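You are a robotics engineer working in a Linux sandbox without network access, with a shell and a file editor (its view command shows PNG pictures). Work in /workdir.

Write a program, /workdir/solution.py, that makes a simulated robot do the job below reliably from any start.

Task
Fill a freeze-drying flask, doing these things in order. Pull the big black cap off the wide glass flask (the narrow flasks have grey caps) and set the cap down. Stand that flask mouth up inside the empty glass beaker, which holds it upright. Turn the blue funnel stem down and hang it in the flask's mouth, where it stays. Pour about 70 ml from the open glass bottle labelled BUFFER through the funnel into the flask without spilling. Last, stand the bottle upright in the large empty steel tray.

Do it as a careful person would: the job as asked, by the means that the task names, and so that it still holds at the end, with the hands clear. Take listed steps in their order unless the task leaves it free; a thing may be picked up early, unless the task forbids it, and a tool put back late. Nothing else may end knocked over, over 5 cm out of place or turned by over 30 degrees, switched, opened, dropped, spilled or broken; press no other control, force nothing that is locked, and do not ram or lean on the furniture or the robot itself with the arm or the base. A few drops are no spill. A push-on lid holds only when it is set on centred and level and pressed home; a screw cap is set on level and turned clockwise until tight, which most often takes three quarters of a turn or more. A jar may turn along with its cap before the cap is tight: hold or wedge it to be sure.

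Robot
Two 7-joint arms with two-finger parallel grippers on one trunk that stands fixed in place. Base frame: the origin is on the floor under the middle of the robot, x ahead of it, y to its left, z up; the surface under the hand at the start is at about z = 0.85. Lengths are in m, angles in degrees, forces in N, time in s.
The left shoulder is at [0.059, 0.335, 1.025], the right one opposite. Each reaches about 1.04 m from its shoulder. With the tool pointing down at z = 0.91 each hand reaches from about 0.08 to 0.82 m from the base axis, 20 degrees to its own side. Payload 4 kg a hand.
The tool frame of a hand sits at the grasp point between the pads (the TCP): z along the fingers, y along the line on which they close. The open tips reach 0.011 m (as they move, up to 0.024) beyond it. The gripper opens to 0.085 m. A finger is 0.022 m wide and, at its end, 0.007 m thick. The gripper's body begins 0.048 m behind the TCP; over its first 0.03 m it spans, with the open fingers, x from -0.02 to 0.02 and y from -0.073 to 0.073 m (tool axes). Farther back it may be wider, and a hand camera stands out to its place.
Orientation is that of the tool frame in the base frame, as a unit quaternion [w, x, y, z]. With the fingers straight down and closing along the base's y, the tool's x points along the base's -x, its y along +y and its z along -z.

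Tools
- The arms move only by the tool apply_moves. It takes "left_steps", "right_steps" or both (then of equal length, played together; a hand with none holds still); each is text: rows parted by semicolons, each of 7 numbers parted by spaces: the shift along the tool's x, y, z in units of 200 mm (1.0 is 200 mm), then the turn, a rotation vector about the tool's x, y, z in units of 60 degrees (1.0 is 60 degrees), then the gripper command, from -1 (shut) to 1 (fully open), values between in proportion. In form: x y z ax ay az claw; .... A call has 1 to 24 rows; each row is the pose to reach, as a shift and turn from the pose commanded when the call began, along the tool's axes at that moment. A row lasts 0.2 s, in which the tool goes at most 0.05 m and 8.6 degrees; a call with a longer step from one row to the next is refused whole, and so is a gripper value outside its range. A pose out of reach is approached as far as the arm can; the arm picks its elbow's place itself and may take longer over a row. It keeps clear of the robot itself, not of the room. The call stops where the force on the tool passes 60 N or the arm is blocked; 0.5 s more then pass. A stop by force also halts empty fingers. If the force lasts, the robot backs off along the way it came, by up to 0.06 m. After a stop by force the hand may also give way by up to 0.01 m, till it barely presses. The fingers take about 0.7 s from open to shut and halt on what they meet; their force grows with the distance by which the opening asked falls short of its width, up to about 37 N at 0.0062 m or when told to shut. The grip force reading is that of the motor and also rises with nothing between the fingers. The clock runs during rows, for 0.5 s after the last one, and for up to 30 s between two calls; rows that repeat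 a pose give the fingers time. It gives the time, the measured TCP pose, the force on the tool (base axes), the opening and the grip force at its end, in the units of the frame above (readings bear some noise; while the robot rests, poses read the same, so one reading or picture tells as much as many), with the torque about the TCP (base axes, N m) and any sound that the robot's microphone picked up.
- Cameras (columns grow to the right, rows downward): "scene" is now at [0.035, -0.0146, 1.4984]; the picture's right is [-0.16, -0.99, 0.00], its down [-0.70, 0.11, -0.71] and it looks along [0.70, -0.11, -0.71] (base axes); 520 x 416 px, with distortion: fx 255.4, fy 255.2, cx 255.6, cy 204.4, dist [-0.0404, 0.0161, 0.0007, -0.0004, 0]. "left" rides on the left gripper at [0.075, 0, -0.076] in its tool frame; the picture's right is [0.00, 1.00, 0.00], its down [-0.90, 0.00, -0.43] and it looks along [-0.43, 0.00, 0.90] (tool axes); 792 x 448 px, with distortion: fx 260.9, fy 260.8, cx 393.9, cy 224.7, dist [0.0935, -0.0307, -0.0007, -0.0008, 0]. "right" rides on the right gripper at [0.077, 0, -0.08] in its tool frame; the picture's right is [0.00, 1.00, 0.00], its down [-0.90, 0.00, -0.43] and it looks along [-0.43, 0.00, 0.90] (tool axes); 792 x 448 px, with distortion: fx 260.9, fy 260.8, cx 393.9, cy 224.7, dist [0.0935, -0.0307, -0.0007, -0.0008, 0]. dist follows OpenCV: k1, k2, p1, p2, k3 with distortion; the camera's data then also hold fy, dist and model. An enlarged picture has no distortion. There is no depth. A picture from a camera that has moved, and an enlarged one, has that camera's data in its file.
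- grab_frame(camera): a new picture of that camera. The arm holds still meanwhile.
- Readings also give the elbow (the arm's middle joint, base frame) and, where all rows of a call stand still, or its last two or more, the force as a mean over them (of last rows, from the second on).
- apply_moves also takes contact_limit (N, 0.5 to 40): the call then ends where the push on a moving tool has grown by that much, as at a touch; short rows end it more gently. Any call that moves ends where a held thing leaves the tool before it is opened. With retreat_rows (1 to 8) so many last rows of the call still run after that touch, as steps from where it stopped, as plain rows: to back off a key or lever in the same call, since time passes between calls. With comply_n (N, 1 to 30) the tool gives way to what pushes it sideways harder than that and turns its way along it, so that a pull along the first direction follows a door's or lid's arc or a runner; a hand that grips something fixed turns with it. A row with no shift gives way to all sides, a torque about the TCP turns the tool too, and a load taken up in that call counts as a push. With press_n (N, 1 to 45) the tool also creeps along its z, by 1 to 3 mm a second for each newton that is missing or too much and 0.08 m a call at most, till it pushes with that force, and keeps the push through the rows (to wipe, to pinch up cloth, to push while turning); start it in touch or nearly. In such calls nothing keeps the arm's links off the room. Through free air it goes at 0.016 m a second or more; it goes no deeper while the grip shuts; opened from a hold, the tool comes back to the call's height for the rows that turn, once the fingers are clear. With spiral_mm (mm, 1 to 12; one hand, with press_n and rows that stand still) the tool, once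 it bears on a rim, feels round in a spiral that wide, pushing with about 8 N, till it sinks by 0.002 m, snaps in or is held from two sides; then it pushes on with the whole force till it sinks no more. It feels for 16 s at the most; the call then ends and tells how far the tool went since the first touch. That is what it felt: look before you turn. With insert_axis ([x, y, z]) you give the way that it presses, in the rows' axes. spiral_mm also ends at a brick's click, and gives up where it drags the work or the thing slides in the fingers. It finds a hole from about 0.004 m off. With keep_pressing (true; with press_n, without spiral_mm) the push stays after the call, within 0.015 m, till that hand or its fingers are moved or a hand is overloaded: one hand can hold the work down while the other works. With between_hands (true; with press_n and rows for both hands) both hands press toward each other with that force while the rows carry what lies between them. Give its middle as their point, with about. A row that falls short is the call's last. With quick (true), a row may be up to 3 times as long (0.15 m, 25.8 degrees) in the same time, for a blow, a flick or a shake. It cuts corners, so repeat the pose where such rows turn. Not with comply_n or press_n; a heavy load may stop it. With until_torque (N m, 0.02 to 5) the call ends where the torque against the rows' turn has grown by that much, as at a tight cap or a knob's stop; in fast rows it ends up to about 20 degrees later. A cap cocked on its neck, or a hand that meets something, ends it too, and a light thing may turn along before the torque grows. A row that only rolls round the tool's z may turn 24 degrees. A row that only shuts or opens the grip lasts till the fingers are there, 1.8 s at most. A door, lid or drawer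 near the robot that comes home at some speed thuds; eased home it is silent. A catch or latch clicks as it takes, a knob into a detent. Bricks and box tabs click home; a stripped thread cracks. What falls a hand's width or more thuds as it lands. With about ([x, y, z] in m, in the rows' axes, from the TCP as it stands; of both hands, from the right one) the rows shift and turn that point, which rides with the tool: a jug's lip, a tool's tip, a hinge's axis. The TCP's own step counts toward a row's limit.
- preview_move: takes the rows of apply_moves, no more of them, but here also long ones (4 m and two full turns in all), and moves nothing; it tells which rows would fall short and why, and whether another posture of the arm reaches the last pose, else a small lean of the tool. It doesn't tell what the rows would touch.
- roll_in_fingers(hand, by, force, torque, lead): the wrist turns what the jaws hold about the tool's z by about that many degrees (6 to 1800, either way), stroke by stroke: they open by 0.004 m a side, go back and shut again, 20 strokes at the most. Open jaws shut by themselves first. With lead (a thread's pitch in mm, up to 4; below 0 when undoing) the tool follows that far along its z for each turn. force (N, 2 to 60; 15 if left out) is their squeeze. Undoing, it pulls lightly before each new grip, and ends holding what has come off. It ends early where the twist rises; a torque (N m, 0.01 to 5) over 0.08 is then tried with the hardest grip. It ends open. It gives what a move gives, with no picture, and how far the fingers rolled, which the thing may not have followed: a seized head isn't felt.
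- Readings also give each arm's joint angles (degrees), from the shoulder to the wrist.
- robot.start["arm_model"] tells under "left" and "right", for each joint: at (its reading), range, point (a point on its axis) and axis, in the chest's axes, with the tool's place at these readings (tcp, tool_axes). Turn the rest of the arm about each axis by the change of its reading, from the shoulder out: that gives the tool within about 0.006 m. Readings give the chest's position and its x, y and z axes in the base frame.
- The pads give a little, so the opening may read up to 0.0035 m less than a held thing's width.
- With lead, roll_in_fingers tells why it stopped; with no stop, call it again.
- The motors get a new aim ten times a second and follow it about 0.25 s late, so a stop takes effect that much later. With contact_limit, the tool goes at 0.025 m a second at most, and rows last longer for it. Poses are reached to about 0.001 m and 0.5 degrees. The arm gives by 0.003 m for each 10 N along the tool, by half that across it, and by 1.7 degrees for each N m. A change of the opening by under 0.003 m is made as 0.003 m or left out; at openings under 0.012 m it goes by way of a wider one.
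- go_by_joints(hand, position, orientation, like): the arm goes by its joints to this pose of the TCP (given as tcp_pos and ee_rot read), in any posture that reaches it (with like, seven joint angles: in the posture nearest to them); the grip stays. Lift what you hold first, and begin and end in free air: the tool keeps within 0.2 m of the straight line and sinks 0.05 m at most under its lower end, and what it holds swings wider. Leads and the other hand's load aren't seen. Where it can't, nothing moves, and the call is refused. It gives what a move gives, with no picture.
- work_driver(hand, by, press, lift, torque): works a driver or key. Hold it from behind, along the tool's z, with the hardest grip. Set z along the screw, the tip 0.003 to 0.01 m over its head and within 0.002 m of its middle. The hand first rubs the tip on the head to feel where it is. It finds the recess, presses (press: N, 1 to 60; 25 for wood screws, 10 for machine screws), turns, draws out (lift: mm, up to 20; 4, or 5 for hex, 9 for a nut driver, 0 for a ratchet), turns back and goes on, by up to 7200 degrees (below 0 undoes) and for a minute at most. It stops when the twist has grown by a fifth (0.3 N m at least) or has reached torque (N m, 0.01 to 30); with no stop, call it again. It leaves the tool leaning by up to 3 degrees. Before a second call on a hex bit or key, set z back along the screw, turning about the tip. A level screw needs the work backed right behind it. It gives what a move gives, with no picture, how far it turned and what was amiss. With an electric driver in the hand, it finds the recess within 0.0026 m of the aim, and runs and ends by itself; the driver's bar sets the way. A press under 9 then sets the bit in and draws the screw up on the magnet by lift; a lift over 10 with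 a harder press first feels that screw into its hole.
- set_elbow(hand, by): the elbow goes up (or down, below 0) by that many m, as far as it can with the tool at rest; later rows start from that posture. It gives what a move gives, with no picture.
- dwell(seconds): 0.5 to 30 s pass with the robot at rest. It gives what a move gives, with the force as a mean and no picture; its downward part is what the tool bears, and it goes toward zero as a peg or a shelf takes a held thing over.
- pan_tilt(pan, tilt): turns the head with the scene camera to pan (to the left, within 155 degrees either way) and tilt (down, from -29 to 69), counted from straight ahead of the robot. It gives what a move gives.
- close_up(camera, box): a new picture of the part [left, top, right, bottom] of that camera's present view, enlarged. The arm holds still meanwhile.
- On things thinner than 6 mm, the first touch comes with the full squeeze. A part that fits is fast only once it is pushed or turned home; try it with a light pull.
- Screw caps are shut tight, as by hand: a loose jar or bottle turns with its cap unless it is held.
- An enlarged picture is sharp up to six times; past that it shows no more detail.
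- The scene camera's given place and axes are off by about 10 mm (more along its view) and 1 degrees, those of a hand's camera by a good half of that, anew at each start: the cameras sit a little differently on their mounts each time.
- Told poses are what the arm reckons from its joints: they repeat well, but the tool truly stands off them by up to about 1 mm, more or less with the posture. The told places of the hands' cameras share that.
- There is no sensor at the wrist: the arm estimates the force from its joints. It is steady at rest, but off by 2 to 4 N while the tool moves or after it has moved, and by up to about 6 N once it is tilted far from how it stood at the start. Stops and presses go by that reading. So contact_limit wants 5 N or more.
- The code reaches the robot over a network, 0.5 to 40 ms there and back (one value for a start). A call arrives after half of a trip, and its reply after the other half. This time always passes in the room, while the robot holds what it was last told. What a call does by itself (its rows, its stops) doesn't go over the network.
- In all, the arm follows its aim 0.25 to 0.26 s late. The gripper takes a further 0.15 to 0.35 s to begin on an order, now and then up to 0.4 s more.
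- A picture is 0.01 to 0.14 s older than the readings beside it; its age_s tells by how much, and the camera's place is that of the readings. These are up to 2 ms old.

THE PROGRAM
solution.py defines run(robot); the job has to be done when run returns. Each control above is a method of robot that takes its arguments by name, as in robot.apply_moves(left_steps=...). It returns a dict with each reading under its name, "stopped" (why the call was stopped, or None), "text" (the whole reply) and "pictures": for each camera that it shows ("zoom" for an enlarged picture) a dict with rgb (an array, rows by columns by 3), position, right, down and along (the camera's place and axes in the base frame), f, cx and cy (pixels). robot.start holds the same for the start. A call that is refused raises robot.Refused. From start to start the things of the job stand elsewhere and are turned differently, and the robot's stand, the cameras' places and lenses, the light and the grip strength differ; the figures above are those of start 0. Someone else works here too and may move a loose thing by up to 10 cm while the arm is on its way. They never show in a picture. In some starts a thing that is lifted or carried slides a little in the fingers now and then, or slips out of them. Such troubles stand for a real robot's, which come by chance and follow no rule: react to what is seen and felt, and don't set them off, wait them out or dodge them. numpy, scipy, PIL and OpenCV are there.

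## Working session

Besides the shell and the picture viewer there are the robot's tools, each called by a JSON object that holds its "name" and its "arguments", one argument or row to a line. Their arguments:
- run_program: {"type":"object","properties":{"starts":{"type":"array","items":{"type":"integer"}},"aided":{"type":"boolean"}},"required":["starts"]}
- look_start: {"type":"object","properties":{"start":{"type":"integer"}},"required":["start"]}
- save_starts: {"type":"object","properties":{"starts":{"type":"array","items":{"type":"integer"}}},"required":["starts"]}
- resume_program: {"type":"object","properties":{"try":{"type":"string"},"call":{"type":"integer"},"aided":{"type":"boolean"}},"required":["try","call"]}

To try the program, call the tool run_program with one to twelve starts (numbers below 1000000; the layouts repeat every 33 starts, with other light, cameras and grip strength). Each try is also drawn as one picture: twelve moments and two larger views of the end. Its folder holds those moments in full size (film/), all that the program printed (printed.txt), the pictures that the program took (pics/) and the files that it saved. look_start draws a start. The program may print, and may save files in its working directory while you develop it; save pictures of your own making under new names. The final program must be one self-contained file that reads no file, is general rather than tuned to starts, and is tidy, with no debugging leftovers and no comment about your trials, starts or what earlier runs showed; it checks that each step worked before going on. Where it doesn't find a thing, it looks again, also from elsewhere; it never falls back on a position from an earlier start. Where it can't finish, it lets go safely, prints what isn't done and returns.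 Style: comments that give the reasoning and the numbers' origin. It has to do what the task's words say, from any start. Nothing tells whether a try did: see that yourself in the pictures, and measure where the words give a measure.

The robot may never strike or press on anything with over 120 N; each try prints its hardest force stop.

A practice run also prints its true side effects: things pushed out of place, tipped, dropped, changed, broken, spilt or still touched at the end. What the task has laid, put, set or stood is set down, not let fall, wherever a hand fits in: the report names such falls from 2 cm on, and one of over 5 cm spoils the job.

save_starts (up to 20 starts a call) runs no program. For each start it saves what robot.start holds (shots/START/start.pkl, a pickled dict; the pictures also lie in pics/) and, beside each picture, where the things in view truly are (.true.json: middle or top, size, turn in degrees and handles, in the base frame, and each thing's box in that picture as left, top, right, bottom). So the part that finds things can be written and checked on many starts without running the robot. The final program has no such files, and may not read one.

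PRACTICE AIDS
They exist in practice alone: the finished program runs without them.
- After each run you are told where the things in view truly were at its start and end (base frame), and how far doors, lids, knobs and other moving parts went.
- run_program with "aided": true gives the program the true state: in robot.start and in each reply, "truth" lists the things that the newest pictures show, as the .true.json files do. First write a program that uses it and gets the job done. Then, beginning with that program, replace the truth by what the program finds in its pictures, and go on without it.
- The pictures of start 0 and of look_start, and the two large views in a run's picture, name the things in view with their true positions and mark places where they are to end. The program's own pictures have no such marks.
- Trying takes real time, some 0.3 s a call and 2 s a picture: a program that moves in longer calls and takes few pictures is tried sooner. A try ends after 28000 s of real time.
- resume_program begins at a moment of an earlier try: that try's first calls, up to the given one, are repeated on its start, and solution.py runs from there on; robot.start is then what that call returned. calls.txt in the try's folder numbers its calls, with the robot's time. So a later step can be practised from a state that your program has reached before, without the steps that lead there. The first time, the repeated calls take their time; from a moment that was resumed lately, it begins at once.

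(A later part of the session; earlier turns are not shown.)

{"name": "run_program", "arguments": {
  "starts": [3018,3019,3020,3021,3022,3023,3024,3025,3026,3027,3028,3029]
}}

```text
start 3018: the program ran to its end; ended at 611 s after 274 calls; force stops 0; side effects: none; picture: runs/030_start3018/film.png
truly, at the start (base frame, m): wide glass flask middle [0.76, 0.12, 0.885], turned -116.0 degrees; lab beaker middle [0.352, -0.065, 0.897], turned -56.0 degrees; funnel middle [0.479, 0.453, 0.912], turned 158.0 degrees; lab bottle middle [0.744, -0.265, 0.918], turned 97.0 degrees; steel instrument tray top [0.403, -0.326, 0.851], turned 0.0 degrees; steel instrument tray middle [0.403, -0.326, 0.861], turned 0.0 degrees; long-port rubber valve middle [0.713, 0.224, 0.869], turned -170.0 degrees
truly, at the end (base frame, m): wide glass flask middle [0.35, -0.062, 0.914], turned 93.0 degrees; lab beaker middle [0.35, -0.061, 0.897], turned -55.0 degrees; funnel middle [0.345, -0.055, 0.966], turned 123.0 degrees; lab bottle middle [0.401, -0.324, 0.919], turned -174.0 degrees; steel instrument tray middle [0.403, -0.326, 0.861], turned 0.0 degrees
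truly, parts that move: valve knob turns from 0 (shut) to 180 (open) degrees: -0 at the start, -0 to -0 on the way, -0 at the end; freeze dryer door turns from 0 (shut) to 115 (open) degrees: 0 at the start, 0 to 0 on the way, 0 at the end; valve knob turns from 0 (shut) to 180 (open) degrees: -0 at the start, -0 to -0 on the way, -0 at the end; valve knob turns from 0 (shut) to 180 (open) degrees: 0 at the start, 0 to 0 on the way, 0 at the end; freeze dryer power switch turns from 11 (shut) to -11 (open) degrees: 11 at the start, 11 to 11 on the way, 11 at the end; cool key slides from 0 (shut) to 2 (open) mm: -0 at the start, -0 to -0 on the way, -0 at the end
Trouble: the funnel is not where it was.
Done; the flask holds about 70 ml.

start 3019: the program ran to its end; ended at 594 s after 271 calls; force stops 0; side effects: none; picture: runs/030_start3019/film.png
truly, at the start (base frame, m): wide glass flask middle [0.76, 0.02, 0.885], turned -116.0 degrees; lab beaker middle [0.384, 0.096, 0.897], turned -170.0 degrees; funnel middle [0.481, 0.403, 0.912], turned 3.0 degrees; lab bottle middle [0.547, -0.338, 0.918], turned 86.0 degrees; steel instrument tray top [0.386, -0.37, 0.851], turned -96.0 degrees; steel instrument tray middle [0.386, -0.37, 0.861], turned -96.0 degrees; cap middle [0.63, -0.42, 0.863], turned -90.0 degrees
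truly, at the end (base frame, m): wide glass flask middle [0.384, 0.096, 0.914], turned 96.0 degrees; lab beaker middle [0.385, 0.096, 0.897], turned -170.0 degrees; funnel middle [0.394, 0.099, 0.966], turned 14.0 degrees; lab bottle middle [0.386, -0.369, 0.919], turned 99.0 degrees; steel instrument tray top [0.386, -0.37, 0.851], turned -95.0 degrees; steel instrument tray middle [0.386, -0.37, 0.861], turned -95.0 degrees
truly, parts that move: valve knob turns from 0 (shut) to 180 (open) degrees: -0 at the start, -0 to -0 on the way, -0 at the end; front carton flap turns from 0 (shut) to 180 (open) degrees: 104 at the start, 104 to 104 on the way, 104 at the end; back carton flap turns from 0 (shut) to 180 (open) degrees: 104 at the start, 104 to 104 on the way, 104 at the end; valve knob turns from 0 (shut) to 180 (open) degrees: -0 at the start, -0 to -0 on the way, -0 at the end; valve knob turns from 0 (shut) to 180 (open) degrees: 0 at the start, 0 to 0 on the way, 0 at the end; freeze dryer door turns from 0 (shut) to 115 (open) degrees: 0 at the start, 0 to 0 on the way, 0 at the end; cool key slides from 0 (shut) to 2 (open) mm: -0 at the start, -0 to -0 on the way, -0 at the end; freeze dryer power switch turns from 11 (shut) to -11 (open) degrees: 11 at the start, 11 to 11 on the way, 11 at the end
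Trouble: the left hand got no good hold of the funnel.
Trouble: the bottle is not where it was.
Done; the flask holds about 70 ml.

start 3020: the program ran to its end; ended at 539 s after 245 calls; force stops 0; side effects: none; picture: runs/030_start3020/film.png
truly, at the start (base frame, m): wide glass flask middle [0.76, 0.12, 0.885], turned -116.0 degrees; lab beaker middle [0.458, 0.052, 0.897], turned -16.0 degrees; funnel middle [0.544, 0.264, 0.912], turned -85.0 degrees; lab bottle middle [0.53, -0.401, 0.918], turned 18.0 degrees; steel instrument tray top [0.461, -0.256, 0.851], turned -9.0 degrees; steel instrument tray middle [0.461, -0.256, 0.861], turned -9.0 degrees; cap middle [0.63, -0.32, 0.863], turned -90.0 degrees; long-port rubber valve middle [0.713, 0.224, 0.869], turned -170.0 degrees; valve knob middle [0.734, 0.182, 0.869], turned to -0.0 degrees (shut 0.0, open 180.0); white tabbed stopper middle [0.718, 0.331, 0.865], turned 115.0 degrees; white tabbed stopper middle [0.713, 0.352, 0.862], turned -10.0 degrees; white tabbed stopper middle [0.706, 0.377, 0.863], turned 53.0 degrees; white tabbed stopper middle [0.738, 0.335, 0.863], turned 72.0 degrees; white tabbed stopper middle [0.726, 0.37, 0.863], turned -11.0 degrees; white tabbed stopper middle [0.734, 0.354, 0.863], turned -8.0 degrees
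truly, at the end (base frame, m): wide glass flask middle [0.457, 0.051, 0.914], turned 97.0 degrees; lab beaker middle [0.456, 0.051, 0.897], turned -15.0 degrees; funnel middle [0.465, 0.051, 0.965], turned 10.0 degrees; lab bottle middle [0.46, -0.255, 0.919], turned 47.0 degrees
truly, parts that move: valve knob turns from 0 (shut) to 180 (open) degrees: -0 at the start, -0 to -0 on the way, -0 at the end; front carton flap turns from 0 (shut) to 180 (open) degrees: 104 at the start, 104 to 104 on the way, 104 at the end; back carton flap turns from 0 (shut) to 180 (open) degrees: 104 at the start, 104 to 104 on the way, 104 at the end; freeze dryer door turns from 0 (shut) to 115 (open) degrees: 0 at the start, 0 to 0 on the way, 0 at the end; valve knob turns from 0 (shut) to 180 (open) degrees: -0 at the start, -0 to -0 on the way, -0 at the end; valve knob turns from 0 (shut) to 180 (open) degrees: 0 at the start, 0 to 0 on the way, 0 at the end; cool key slides from 0 (shut) to 2 (open) mm: -0 at the start, -0 to -0 on the way, -0 at the end; freeze dryer power switch turns from 11 (shut) to -11 (open) degrees: 11 at the start, 11 to 11 on the way, 11 at the end
Done; the flask holds about 70 ml.

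start 3021: the program ran to its end; ended at 499 s after 232 calls; force stops 0; side effects: none; picture: runs/030_start3021/film.png
truly, at the start (base frame, m): wide glass flask middle [0.76, 0.02, 0.885], turned -116.0 degrees; lab beaker middle [0.417, -0.099, 0.897], turned -66.0 degrees; funnel middle [0.406, 0.364, 0.912], turned 38.0 degrees; lab bottle middle [0.446, -0.253, 0.918], turned -22.0 degrees; steel instrument tray top [0.408, -0.447, 0.851], turned 86.0 degrees; steel instrument tray middle [0.408, -0.447, 0.861], turned 86.0 degrees; cap middle [0.63, -0.42, 0.863], turned -90.0 degrees
truly, at the end (base frame, m): wide glass flask middle [0.421, -0.1, 0.914], turned 64.0 degrees; lab beaker middle [0.419, -0.099, 0.897], turned -66.0 degrees; funnel middle [0.417, -0.092, 0.966], turned 111.0 degrees; lab bottle middle [0.407, -0.445, 0.919], turned -36.0 degrees; steel instrument tray top [0.408, -0.447, 0.851], turned 86.0 degrees; steel instrument tray middle [0.408, -0.447, 0.861], turned 86.0 degrees
truly, parts that move: valve knob turns from 0 (shut) to 180 (open) degrees: -0 at the start, -0 to -0 on the way, -0 at the end; front carton flap turns from 0 (shut) to 180 (open) degrees: 104 at the start, 104 to 104 on the way, 104 at the end; back carton flap turns from 0 (shut) to 180 (open) degrees: 104 at the start, 104 to 104 on the way, 104 at the end; valve knob turns from 0 (shut) to 180 (open) degrees: -0 at the start, -0 to -0 on the way, -0 at the end; valve knob turns from 0 (shut) to 180 (open) degrees: 0 at the start, 0 to 0 on the way, 0 at the end; freeze dryer door turns from 0 (shut) to 115 (open) degrees: 0 at the start, 0 to 0 on the way, 0 at the end; freeze dryer power switch turns from 11 (shut)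 to -11 (open) degrees: 11 at the start, 11 to 11 on the way, 11 at the end; cool key slides from 0 (shut) to 2 (open) mm: -0 at the start, -0 to -0 on the way, -0 at the end
Done; the flask holds about 69 ml.

start 3022: the program ran to its end; ended at 589 s after 262 calls; force stops 0; side effects: none; picture: runs/030_start3022/film.png
truly, at the start (base frame, m): wide glass flask middle [0.76, 0.07, 0.885], turned -116.0 degrees; lab beaker middle [0.436, 0.091, 0.897], turned 147.0 degrees; funnel middle [0.519, 0.242, 0.912], turned -12.0 degrees; lab bottle middle [0.536, -0.183, 0.918], turned 16.0 degrees; steel instrument tray top [0.366, -0.102, 0.851], turned 109.0 degrees; steel instrument tray middle [0.366, -0.102, 0.861], turned 109.0 degrees
truly, at the end (base frame, m): wide glass flask middle [0.436, 0.095, 0.914], turned 94.0 degrees; lab beaker middle [0.437, 0.094, 0.897], turned 146.0 degrees; funnel middle [0.441, 0.103, 0.966], turned 56.0 degrees; lab bottle middle [0.366, -0.102, 0.919], turned 46.0 degrees; steel instrument tray top [0.366, -0.102, 0.851], turned 109.0 degrees
truly, parts that move: valve knob turns from 0 (shut) to 180 (open) degrees: -0 at the start, -0 to -0 on the way, -0 at the end; front carton flap turns from 0 (shut) to 180 (open) degrees: 104 at the start, 104 to 104 on the way, 104 at the end; back carton flap turns from 0 (shut) to 180 (open) degrees: 104 at the start, 104 to 104 on the way, 104 at the end; freeze dryer door turns from 0 (shut) to 115 (open) degrees: 0 at the start, 0 to 0 on the way, 0 at the end; valve knob turns from 0 (shut) to 180 (open) degrees: -0 at the start, -0 to -0 on the way, -0 at the end; valve knob turns from 0 (shut) to 180 (open) degrees: 0 at the start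, 0 to 0 on the way, 0 at the end
Trouble: the bottle is not where it was.
Done; the flask holds about 72 ml.

start 3023: the program ran to its end; ended at 567 s after 253 calls; force stops 0; side effects: none; picture: runs/030_start3023/film.png
truly, at the start (base frame, m): wide glass flask middle [0.76, 0.02, 0.885], turned -116.0 degrees; lab beaker middle [0.346, -0.057, 0.897], turned -135.0 degrees; funnel middle [0.462, 0.229, 0.912], turned 68.0 degrees; lab bottle middle [0.573, -0.331, 0.918], turned 133.0 degrees; steel instrument tray top [0.396, -0.514, 0.851], turned -38.0 degrees; steel instrument tray middle [0.396, -0.514, 0.861], turned -38.0 degrees; long-port rubber valve middle [0.713, 0.124, 0.869], turned -170.0 degrees; cap middle [0.63, -0.42, 0.863], turned -90.0 degrees; white tabbed stopper middle [0.718, 0.231, 0.865], turned 115.0 degrees; white tabbed stopper middle [0.713, 0.252, 0.862], turned -10.0 degrees; white tabbed stopper middle [0.706, 0.277, 0.863], turned 53.0 degrees; white tabbed stopper middle [0.726, 0.27, 0.863], turned -11.0 degrees; white tabbed stopper middle [0.738, 0.235, 0.863], turned 72.0 degrees; white tabbed stopper middle [0.734, 0.254, 0.863], turned -8.0 degrees; valve knob middle [0.734, 0.082, 0.869], turned to -0.0 degrees (shut 0.0, open 180.0); small zip bag middle [0.741, 0.249, 0.86]
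truly, at the end (base frame, m): wide glass flask middle [0.344, -0.056, 0.914], turned 94.0 degrees; lab beaker middle [0.345, -0.056, 0.897], turned -135.0 degrees; funnel middle [0.354, -0.058, 0.966], turned -3.0 degrees; lab bottle middle [0.396, -0.514, 0.919], turned 121.0 degrees; steel instrument tray top [0.396, -0.514, 0.851], turned -38.0 degrees; steel instrument tray middle [0.396, -0.514, 0.861], turned -38.0 degrees
truly, parts that move: valve knob turns from 0 (shut) to 180 (open) degrees: -0 at the start, -0 to -0 on the way, -0 at the end; front carton flap turns from 0 (shut) to 180 (open) degrees: 104 at the start, 104 to 104 on the way, 104 at the end; back carton flap turns from 0 (shut) to 180 (open) degrees: 104 at the start, 104 to 104 on the way, 104 at the end; freeze dryer door turns from 0 (shut) to 115 (open) degrees: 0 at the start, 0 to 0 on the way, 0 at the end; valve knob turns from 0 (shut) to 180 (open) degrees: -0 at the start, -0 to -0 on the way, -0 at the end; valve knob turns from 0 (shut) to 180 (open) degrees: 0 at the start, 0 to 0 on the way, 0 at the end; cool key slides from 0 (shut) to 2 (open) mm: -0 at the start, -0 to -0 on the way, -0 at the end; freeze dryer power switch turns from 11 (shut) to -11 (open) degrees: 11 at the start, 11 to 11 on the way, 11 at the end
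Trouble: the funnel is not where it was.
Done; the flask holds about 69 ml.

start 3024: the program ran to its end; ended at 609 s after 291 calls; force stops 0; side effects: none; picture: runs/030_start3024/film.png
truly, at the start (base frame, m): wide glass flask middle [0.76, 0.07, 0.885], turned -116.0 degrees; lab beaker middle [0.53, -0.227, 0.897], turned -48.0 degrees; funnel middle [0.523, 0.344, 0.912], turned -35.0 degrees; lab bottle middle [0.543, -0.41, 0.918], turned -96.0 degrees; steel instrument tray top [0.35, -0.431, 0.851], turned -89.0 degrees; long-port rubber valve middle [0.713, 0.174, 0.869], turned -170.0 degrees; cap middle [0.63, -0.37, 0.863], turned -90.0 degrees; steel instrument tray middle [0.35, -0.431, 0.861], turned -89.0 degrees; valve knob middle [0.734, 0.132, 0.869], turned to -0.0 degrees (shut 0.0, open 180.0); white tabbed stopper middle [0.718, 0.281, 0.865], turned 115.0 degrees; white tabbed stopper middle [0.713, 0.302, 0.862], turned -10.0 degrees; white tabbed stopper middle [0.706, 0.327, 0.863], turned 53.0 degrees; white tabbed stopper middle [0.738, 0.285, 0.863], turned 72.0 degrees; white tabbed stopper middle [0.726, 0.32, 0.863], turned -11.0 degrees; white tabbed stopper middle [0.734, 0.304, 0.863], turned -8.0 degrees; small zip bag middle [0.741, 0.299, 0.86]
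truly, at the end (base frame, m): wide glass flask middle [0.529, -0.228, 0.914], turned 95.0 degrees; lab beaker middle [0.529, -0.227, 0.897], turned -48.0 degrees; funnel middle [0.537, -0.228, 0.966], turned 3.0 degrees; lab bottle middle [0.351, -0.431, 0.919], turned -101.0 degrees; steel instrument tray top [0.35, -0.431, 0.851], turned -89.0 degrees; steel instrument tray middle [0.35, -0.431, 0.861], turned -89.0 degrees
truly, parts that move: valve knob turns from 0 (shut) to 180 (open) degrees: -0 at the start, -0 to -0 on the way, -0 at the end; front carton flap turns from 0 (shut) to 180 (open) degrees: 104 at the start, 104 to 104 on the way, 104 at the end; back carton flap turns from 0 (shut) to 180 (open) degrees: 104 at the start, 104 to 104 on the way, 104 at the end; freeze dryer door turns from 0 (shut) to 115 (open) degrees: 0 at the start, 0 to 0 on the way, 0 at the end; valve knob turns from 0 (shut) to 180 (open) degrees: -0 at the start, -0 to -0 on the way, -0 at the end; valve knob turns from 0 (shut) to 180 (open) degrees: 0 at the start, 0 to 0 on the way, 0 at the end; cool key slides from 0 (shut) to 2 (open) mm: -0 at the start, -0 to -0 on the way, -0 at the end; freeze dryer power switch turns from 11 (shut) to -11 (open) degrees: 11 at the start, 11 to 11 on the way, 11 at the end
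Trouble: the funnel slipped out of the right hand.
Trouble: the right arm has no clear way to where it is needed.
Done; the flask holds about 71 ml.

start 3025: the program ran to its end; ended at 518 s after 232 calls; force stops 0; side effects: none; picture: runs/030_start3025/film.png
truly, at the start (base frame, m): wide glass flask middle [0.76, 0.02, 0.885], turned -116.0 degrees; lab beaker middle [0.373, 0.017, 0.897], turned -127.0 degrees; funnel middle [0.416, 0.363, 0.912], turned 118.0 degrees; lab bottle middle [0.475, -0.477, 0.918], turned -146.0 degrees; steel instrument tray top [0.45, -0.236, 0.851], turned 81.0 degrees; steel instrument tray middle [0.45, -0.236, 0.861], turned 81.0 degrees
truly, at the end (base frame, m): wide glass flask middle [0.372, 0.019, 0.914], turned 94.0 degrees; lab beaker middle [0.373, 0.019, 0.897], turned -127.0 degrees; funnel middle [0.38, 0.015, 0.966], turned -14.0 degrees; lab bottle middle [0.449, -0.234, 0.919], turned -102.0 degrees; steel instrument tray top [0.45, -0.236, 0.851], turned 81.0 degrees
truly, parts that move: valve knob turns from 0 (shut) to 180 (open) degrees: -0 at the start, -0 to -0 on the way, -0 at the end; freeze dryer door turns from 0 (shut) to 115 (open) degrees: 0 at the start, 0 to 0 on the way, 0 at the end; valve knob turns from 0 (shut) to 180 (open) degrees: -0 at the start, -0 to -0 on the way, -0 at the end; valve knob turns from 0 (shut) to 180 (open) degrees: 0 at the start, 0 to 0 on the way, 0 at the end; front carton flap turns from 0 (shut) to 180 (open) degrees: 104 at the start, 104 to 104 on the way, 104 at the end; cool key slides from 0 (shut) to 2 (open) mm: -0 at the start, -0 to -0 on the way, -0 at the end; freeze dryer power switch turns from 11 (shut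) to -11 (open) degrees: 11 at the start, 11 to 11 on the way, 11 at the end; vent valve turns from 0 (shut) to 90 (open) degrees: 0 at the start, 0 to 0 on the way, 0 at the end
Done; the flask holds about 68 ml.

start 3026: the program ran to its end; ended at 514 s after 235 calls; force stops 0; side effects: none; picture: runs/030_start3026/film.png
truly, at the start (base frame, m): wide glass flask middle [0.81, 0.02, 0.885], turned -116.0 degrees; lab beaker middle [0.428, -0.016, 0.897], turned 129.0 degrees; funnel middle [0.454, 0.396, 0.912], turned 134.0 degrees; lab bottle middle [0.814, -0.363, 0.918], turned 111.0 degrees; steel instrument tray top [0.434, -0.233, 0.851], turned 55.0 degrees; steel instrument tray middle [0.434, -0.233, 0.861], turned 55.0 degrees; cap middle [0.68, -0.42, 0.863], turned -90.0 degrees
truly, at the end (base frame, m): wide glass flask middle [0.429, -0.015, 0.914], turned 95.0 degrees; lab beaker middle [0.429, -0.016, 0.897], turned 129.0 degrees; funnel middle [0.433, -0.008, 0.965], turned 60.0 degrees; lab bottle middle [0.433, -0.232, 0.919], turned -144.0 degrees; steel instrument tray top [0.434, -0.233, 0.851], turned 55.0 degrees
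truly, parts that move: valve knob turns from 0 (shut) to 180 (open) degrees: -0 at the start, -0 to -0 on the way, -0 at the end; front carton flap turns from 0 (shut) to 180 (open) degrees: 104 at the start, 104 to 104 on the way, 104 at the end; back carton flap turns from 0 (shut) to 180 (open) degrees: 104 at the start, 104 to 104 on the way, 104 at the end; freeze dryer door turns from 0 (shut) to 115 (open) degrees: 0 at the start, 0 to 0 on the way, 0 at the end; valve knob turns from 0 (shut) to 180 (open) degrees: -0 at the start, -0 to -0 on the way, -0 at the end; valve knob turns from 0 (shut) to 180 (open) degrees: 0 at the start, 0 to 0 on the way, 0 at the end; freeze dryer power switch turns from 11 (shut) to -11 (open) degrees: 11 at the start, 11 to 11 on the way, 11 at the end
Done; the flask holds about 70 ml.

start 3027: the program ran to its end; ended at 523 s after 245 calls; force stops 0; side effects: none; picture: runs/030_start3027/film.png
truly, at the start (base frame, m): wide glass flask middle [0.71, 0.02, 0.885], turned -116.0 degrees; lab beaker middle [0.407, -0.001, 0.897], turned -14.0 degrees; funnel middle [0.315, 0.199, 0.912], turned -62.0 degrees; lab bottle middle [0.523, -0.342, 0.918], turned -101.0 degrees; steel instrument tray top [0.343, -0.417, 0.851], turned 62.0 degrees; steel instrument tray middle [0.343, -0.417, 0.861], turned 62.0 degrees; cap middle [0.58, -0.42, 0.863], turned -90.0 degrees
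truly, at the end (base frame, m): wide glass flask middle [0.408, 0.001, 0.914], turned 95.0 degrees; lab beaker middle [0.407, 0.0, 0.897], turned -14.0 degrees; funnel middle [0.406, 0.009, 0.966], turned 96.0 degrees; lab bottle middle [0.343, -0.416, 0.919], turned -89.0 degrees; steel instrument tray middle [0.343, -0.417, 0.861], turned 62.0 degrees; freeze dryer door middle [0.686, -0.602, 1.03], turned to 0.0 degrees (shut 0.0, open 115.0)
truly, parts that move: freeze dryer door turns from 0 (shut) to 115 (open) degrees: 0 at the start, 0 to 0 on the way, 0 at the end; valve knob turns from 0 (shut) to 180 (open) degrees: -0 at the start, -0 to -0 on the way, -0 at the end; front carton flap turns from 0 (shut) to 180 (open) degrees: 104 at the start, 104 to 104 on the way, 104 at the end; back carton flap turns from 0 (shut) to 180 (open) degrees: 104 at the start, 104 to 104 on the way, 104 at the end; valve knob turns from 0 (shut) to 180 (open) degrees: -0 at the start, -0 to -0 on the way, -0 at the end; valve knob turns from 0 (shut) to 180 (open) degrees: 0 at the start, 0 to 0 on the way, 0 at the end; cool key slides from 0 (shut) to 2 (open) mm: -0 at the start, -0 to -0 on the way, -0 at the end; freeze dryer power switch turns from 11 (shut) to -11 (open) degrees: 11 at the start, 11 to 11 on the way, 11 at the end
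Done; the flask holds about 71 ml.

start 3028: the program ran to its end; ended at 525 s after 241 calls; force stops 0; side effects: none; picture: runs/030_start3028/film.png
truly, at the start (base frame, m): wide glass flask middle [0.76, 0.07, 0.885], turned -116.0 degrees; lab beaker middle [0.366, 0.102, 0.897], turned 62.0 degrees; funnel middle [0.39, 0.346, 0.912], turned -134.0 degrees; lab bottle middle [0.381, -0.055, 0.918], turned -109.0 degrees; steel instrument tray top [0.403, -0.297, 0.851], turned -44.0 degrees; steel instrument tray middle [0.403, -0.297, 0.861], turned -44.0 degrees; cap middle [0.63, -0.37, 0.863], turned -90.0 degrees
truly, at the end (base frame, m): wide glass flask middle [0.366, 0.101, 0.914], turned 112.0 degrees; lab beaker middle [0.366, 0.1, 0.897], turned 61.0 degrees; funnel middle [0.373, 0.108, 0.966], turned 47.0 degrees; lab bottle middle [0.404, -0.298, 0.919], turned -124.0 degrees; steel instrument tray top [0.403, -0.297, 0.851], turned -44.0 degrees
truly, parts that move: valve knob turns from 0 (shut) to 180 (open) degrees: -0 at the start, -0 to -0 on the way, -0 at the end; back carton flap turns from 0 (shut) to 180 (open) degrees: 104 at the start, 104 to 104 on the way, 104 at the end; freeze dryer door turns from 0 (shut) to 115 (open) degrees: 0 at the start, 0 to 0 on the way, 0 at the end; valve knob turns from 0 (shut) to 180 (open) degrees: -0 at the start, -0 to -0 on the way, -0 at the end; valve knob turns from 0 (shut) to 180 (open) degrees: 0 at the start, 0 to 0 on the way, 0 at the end; front carton flap turns from 0 (shut) to 180 (open) degrees: 104 at the start, 104 to 104 on the way, 104 at the end
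Done; the flask holds about 74 ml.

start 3029: the program ran to its end; ended at 514 s after 238 calls; force stops 0; side effects: none; picture: runs/030_start3029/film.png
truly, at the start (base frame, m): wide glass flask middle [0.81, 0.07, 0.885], turned -116.0 degrees; lab beaker middle [0.432, 0.059, 0.897], turned -59.0 degrees; funnel middle [0.547, 0.278, 0.912], turned -156.0 degrees; lab bottle middle [0.571, -0.088, 0.918], turned -173.0 degrees; steel instrument tray top [0.511, -0.38, 0.851], turned 87.0 degrees
truly, at the end (base frame, m): wide glass flask middle [0.429, 0.056, 0.914], turned 94.0 degrees; lab beaker middle [0.429, 0.058, 0.897], turned -60.0 degrees; funnel middle [0.435, 0.063, 0.966], turned 51.0 degrees; lab bottle middle [0.511, -0.381, 0.919], turned 157.0 degrees; steel instrument tray top [0.511, -0.38, 0.851], turned 87.0 degrees
truly, parts that move: valve knob turns from 0 (shut) to 180 (open) degrees: -0 at the start, -0 to -0 on the way, -0 at the end; freeze dryer door turns from 0 (shut) to 115 (open) degrees: 0 at the start, 0 to 0 on the way, 0 at the end; valve knob turns from 0 (shut) to 180 (open) degrees: -0 at the start, -0 to -0 on the way, -0 at the end; valve knob turns from 0 (shut) to 180 (open) degrees: 0 at the start, 0 to 0 on the way, 0 at the end; freeze dryer power switch turns from 11 (shut) to -11 (open) degrees: 11 at the start, 11 to 11 on the way, 11 at the end; cool key slides from 0 (shut) to 2 (open) mm: -0 at the start, -0 to -0 on the way, -0 at the end
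Done; the flask holds about 73 ml.
```

```bash
cd /workdir; ls; ls runs | tail -20; cat t_chk.py
```

```text
__pycache__
ed.py
exp1.py
exp2.py
exp3.py
exp4.py
exp5.py
exp6.py
exp7.py
exp8.py
expbase.py
hold.py
kin.py
last.sh
lib0.py
ls_truth.py
mk.sh
mkfault.py
mock.py
mock_extra.py
off.py
pics
replay.py
runs
sheet.py
shots
show.py
solution.py
src
start0
t_cap.py
t_chk.py
t_dbg.py
t_drop.py
t_find.py
t_fing.py
t_fl.py
t_g.py
t_g2.py
t_l10.py
t_l6.py
t_l7.py
t_l8.py
t_l9.py
t_lev.py
t_lev2.py
t_lev3.py
t_lev4.py
t_lev5.py
t_m.py
t_m2.py
t_m3.py
t_m4.py
t_neck.py
t_pic.py
t_prof.py
t_rank.py
t_set.py
t_slide.py
t_tray.py
t_use.py
tmp
unused.py
vis0.py
029_start3010
029_start3011
029_start3012
029_start3013
029_start3014
029_start3015
029_start3016
029_start3017
030_start3018
030_start3019
030_start3020
030_start3021
030_start3022
030_start3023
030_start3024
030_start3025
030_start3026
030_start3027
030_start3028
030_start3029
"""last dose picture of logged runs, upright, with 60/70/80 ml ticks"""
from off import *
ims=[]
for run in sys.argv[1:]:
    run=os.path.basename(run.rstrip('/')); L=pickle.load(open(f'runs/{run}/log.pkl','rb')); M=[e['mounts'] for e in L if 'mounts' in e][-1]
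    c=[i+1 for i,e in enumerate(L) if e['call']=='close_up' and L[i-1]['call']=='dwell' and L[i-1]['kw']['seconds']>3][-1]
    v=load(run,M,[c])[0][0]; F=L[0]['fits']
    fl=[f for f in F if f['name']=='FLASK' and f['nparts']==1 and f['n']<c][-1]['T'][:3,3]
    k=300/v.rgb.shape[0]; im=cv2.resize(bgr(v),None,fx=k,fy=k,interpolation=cv2.INTER_AREA); im=cv2.normalize(im,None,0,255,cv2.NORM_MINMAX)
    face=heading_of(v.eye-fl)
    for ml,col in((60,(0,0,255)),(70,(0,255,0)),(80,(0,0,255))):
        h=(ml/1.03+8.6)/(math.pi*BORE**2*1e6)+.0035-.0007
        dots(im,v.pixels(np.array([fl+UP*h+BORE*level(face+a) for a in(-90,-75,-60,-45,-30,0,30,45,60,75,90)])),col,k,r=14)
    if v.pose[2,1]>0: im=im[::-1,::-1].copy()
    w=im.shape[1]; im=im[:,w//2-150:w//2+150].copy()
    cv2.putText(im,run[4:],(3,13),0,.45,(0,255,255),1); ims.append(im)
grid(ims,4)
```

```bash
cd /workdir; cat runs/030_start3024/printed.txt; tail -60 runs/030_start3024/calls.txt | cut -c1-150; ls runs/030_start3024/pics | tail -40; cat off.py
```

```text
Trouble: the funnel slipped out of the right hand.
Trouble: the right arm has no clear way to where it is needed.
Done; the flask holds about 71 ml.
226 475.5 s apply_moves
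227 480.0 s dwell
228 480.0 s close_up
229 481.4 s apply_moves
230 486.0 s dwell
231 486.0 s close_up
232 487.2 s apply_moves
233 491.8 s dwell
234 491.8 s close_up
235 493.2 s apply_moves
236 497.8 s dwell
237 497.8 s close_up
238 499.0 s apply_moves
239 503.5 s dwell
240 503.6 s close_up
241 505.0 s apply_moves
242 509.5 s dwell
243 509.5 s close_up
244 510.8 s apply_moves
245 515.3 s dwell
246 515.3 s close_up
247 516.5 s apply_moves
248 521.0 s dwell
249 521.1 s close_up
250 522.5 s apply_moves
251 531.0 s dwell
252 531.0 s close_up
253 532.3 s apply_moves
254 540.8 s dwell
255 540.8 s close_up
256 541.6 s apply_moves
257 550.1 s dwell
258 550.1 s close_up
259 551.0 s apply_moves
260 559.5 s dwell
261 559.5 s close_up
262 561.4 s apply_moves
263 566.6 s apply_moves
264 573.5 s go_by_joints
265 577.1 s go_by_joints
266 580.3 s go_by_joints
267 582.7 s go_by_joints
268 582.7 s close_up
269 582.8 s grab_frame
270 585.2 s apply_moves
271 585.2 s close_up
272 585.3 s grab_frame
273 586.7 s apply_moves
274 588.6 s apply_moves
275 590.1 s apply_moves
276 591.6 s dwell
277 591.6 s close_up
278 593.4 s apply_moves
279 595.7 s apply_moves
280 595.8 s grab_frame
281 595.8 s grab_frame
282 598.6 s apply_moves
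283 602.9 s go_by_joints
284 606.0 s go_by_joints
285 608.6 s go_by_joints
266_zoom.json
266_zoom.png
270_zoom.json
270_zoom.png
273_zoom.json
273_zoom.png
276_zoom.json
276_zoom.png
279_zoom.json
279_zoom.png
282_zoom.json
282_zoom.png
286_zoom.json
286_zoom.png
289_zoom.json
289_zoom.png
292_zoom.json
292_zoom.png
295_zoom.json
295_zoom.png
299_zoom.json
299_zoom.png
302_zoom.json
302_zoom.png
305_zoom.json
305_zoom.png
313_zoom.json
313_zoom.png
314_right.json
314_right.png
316_zoom.json
316_zoom.png
317_right.json
317_right.png
322_zoom.json
322_zoom.png
325_left.json
325_left.png
326_right.json
326_right.png
"""offline access to logged runs"""
import sys,pickle,glob,numpy as np,cv2,math,os
sys.path.insert(0,'/workdir/tmp')
os.system('cat /workdir/src/p[1-9].py > /workdir/tmp/prog.py')
import prog as P
from prog import *
np.set_printoptions(precision=4,suppress=True,linewidth=200)
class R:
    Refused=Exception
    def __init__(s,start): s.start=start
    def grab_frame(s,camera): return {'pictures':{camera:s.pic}}
    def close_up(s,camera,box): return {'pictures':{'zoom':s.pic}}
def load(run,mounts=None,only=None):
    """views (with .side .call .truth .readings), merged truth"""
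    L=pickle.load(open(f'/workdir/runs/{run}/log.pkl','rb')); rb=R(L[0]['reply']); cell=Cell(rb); V=[]; truth={}
    if mounts: cell.left.mount,cell.right.mount=mounts['left'],mounts['right']
    for i,e in enumerate(L):
        if 'left_tcp_pos' in e['reply']: cell.readings=e['reply']
        for t in e['reply'].get('truth') or []:
            if 'centre' in t: truth[t['name']]=t
        if e['call'] in('grab_frame','close_up') and (only is None or i+1 in only):
            pic=dict(list(e['pictures'].values())[0]); pic['rgb']=cv2.imdecode(pic['rgb'],1); rb.pic=pic
            arm=getattr(cell,e['kw']['camera']); v=cell.look(arm); v.side=arm.side; v.call=i+1; v.truth=dict(truth); v.readings=cell.readings; v.tool=arm.pose; v.gap=arm.gap; v.zoom=e['call']=='close_up'; V.append(v)
    return V,truth
def bgr(v): return v.rgb[...,::-1].copy()
def dots(im,px,col=(0,255,0),k=1,r=8):
    for q in np.reshape(px,(-1,2)):
        if abs(q).max()<5000: cv2.circle(im,tuple((((q+.5)*k-.5)*16).round().astype(int)),r,col,-1,cv2.LINE_AA,4)
def grid(ims,cols,out='/workdir/tmp/s.png'):
    H=max(i.shape[0] for i in ims); W=max(i.shape[1] for i in ims)
    ims=[np.pad(i,((0,H-i.shape[0]),(0,W-i.shape[1]),(0,0))) for i in ims]
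    while len(ims)%cols: ims.append(ims[0]*0)
    cv2.imwrite(out,np.vstack([np.hstack(ims[i:i+cols]) for i in range(0,len(ims),cols)]))
```

View /workdir/runs/030_start3024/film.png

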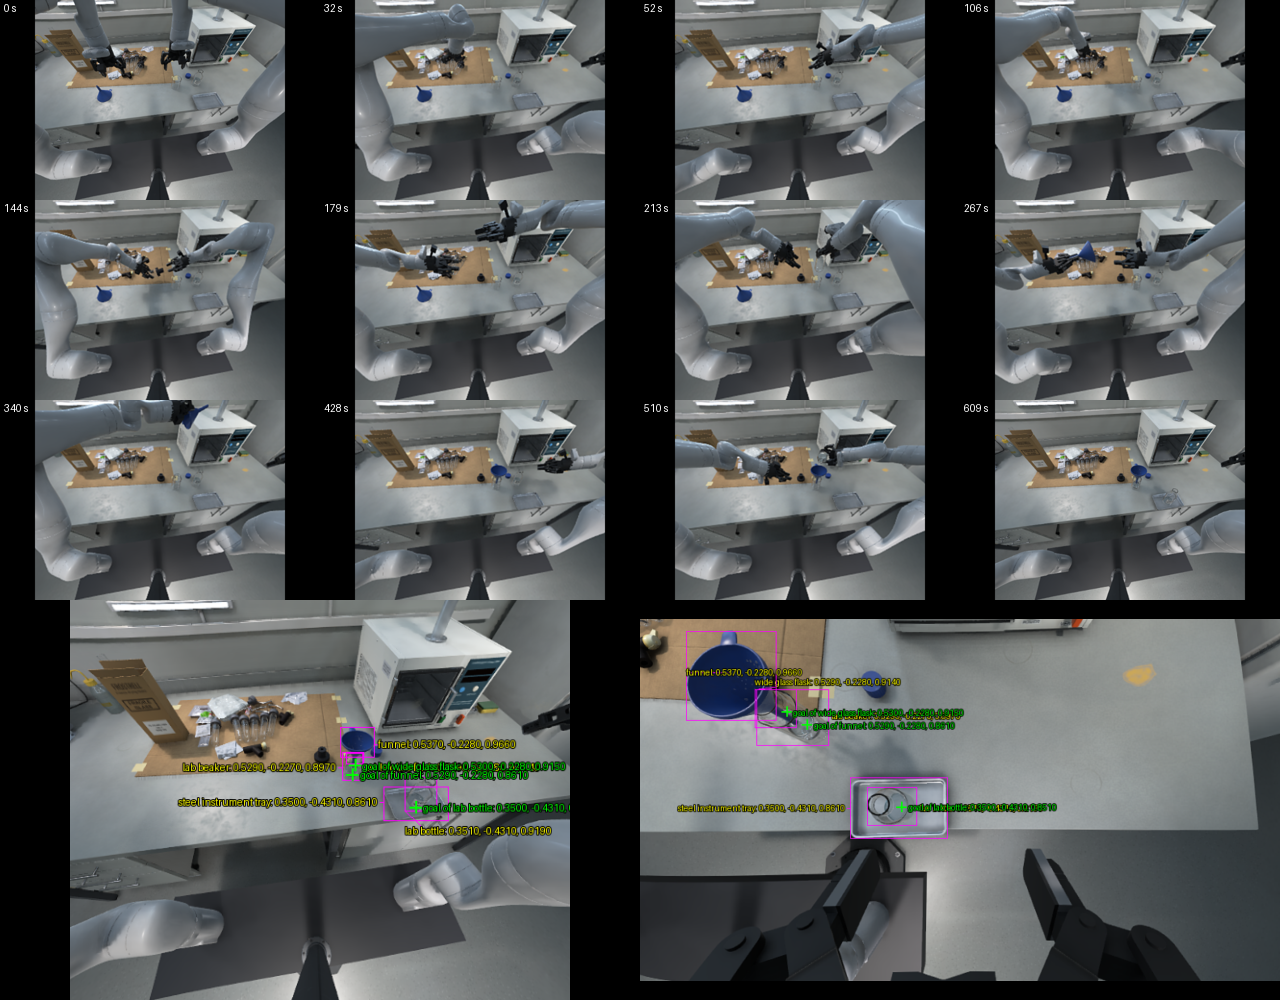

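```bash
cd /workdir; cat runs/030_start3024/pics/305_zoom.json; ls runs/030_start3024; grep -n "BORE\b" solution.py | head; grep -n "^class \|^def " solution.py | head -150; sed -n 1,20p runs/030_start3024/calls.txt
```

```text
{"position": [0.441, 0.0999, 1.0509], "right": [0.9671, 0.2545, 0.0031], "down": [0.0588, -0.235, 0.9702], "along": [0.2476, -0.9381, -0.2422], "f": 1553.0, "cx": 398.1, "cy": 534.0, "age_s": 0.019}calls.txt
film
film.png
pics
printed.txt
solution.py
1385:BORE = 0.0275                         # the flask's inner radius: its wall is 2 mm thick
1396:    return 1.03 * (math.pi * BORE ** 2 * (height - 0.0035) * 1e6 - 8.6)
1408:    arcs = BORE * np.array([[level(facing + side + a) for a in np.linspace(-55, 55, 51)] for side in (0, 180)])
31:class Trouble(Exception):
37:def unit(v):
42:def turn(axis, degrees):
46:def level(heading):
51:def heading_of(v):
55:def angle_between(a, b):
59:def pose(place=(0, 0, 0), axes=np.eye(3)):
66:def axes_of(z, x):
73:def tool(heading, pitch, roll=0.0):
79:def nudge(change):
84:def moved(T, by):
88:def backed(T, by):
92:def carry(T, points):
97:def at(T, *point):
101:def inverse(T):
105:def turn_between(A, B):
111:def between(A, B, share):
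116:def steps_between(A, B, shift, degrees):
135:def about(axis, angle):
146:def forward(side, joints):
158:def postures(side, T):
186:def joint_room(joints):
190:def follow(side, joints, T):
208:def finger_balls(gap):
215:def hand_balls(gap):
230:class Block:
244:class Column:
257:class Balls:
269:def bench_up_to(height):
279:class NoWay(Trouble):
283:class Slipped(Trouble):
287:class Arm:
550:class View:
650:def evidence(kind, inside, on, outside):
661:class Lines:
672:def circle(count):
677:def rim(radius, z, width, kind='rim'):
682:def straight_lines(kind, segments, spacing, width=0.0):
693:def rounded_oblong(kind, half_sizes, corner, z, width):
703:class Outline:
749:class Match:
762:def read_across(view, part, T, reach, masked=True):
807:def fit(parts, T, views, spread, frame=None, masked=True):
851:def search(part, rest, views, turns=(0,), around=None, count=20):
906:def pad_edges(gap):
919:def measure_mount(views, gap):
979:class Shape:
990:def beads(*rows):
994:def hoop(radius, z, ball, count):
1030:def lying(height, slope):
1044:class Thing:
1132:def covers_cone(T, eye, points):
1143:def camera_at(target, heading, elevation, distance, roll=0):
1166:class Cell:
1391:def flask_volume(height):
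1399:def read_flask(before, now, foot):
1432:def stem_stays(before, now):
1446:def require(condition, otherwise):
1451:def approach(T, back):
1456:def on_cap(flask):
1461:def on_neck(flask):
1472:class Job(Cell):
1960:def run(robot):
1 4.7 s go_by_joints
2 11.7 s go_by_joints
3 11.7 s grab_frame
4 13.5 s go_by_joints
5 13.5 s grab_frame
6 18.2 s go_by_joints
7 18.2 s grab_frame
8 21.6 s go_by_joints
9 21.7 s grab_frame
10 26.3 s go_by_joints
11 26.4 s grab_frame
12 29.2 s go_by_joints
13 32.1 s go_by_joints
14 32.1 s grab_frame
15 40.8 s go_by_joints
16 45.6 s go_by_joints
17 47.3 s go_by_joints
18 47.4 s grab_frame
19 49.1 s go_by_joints
20 49.2 s grab_frame
```

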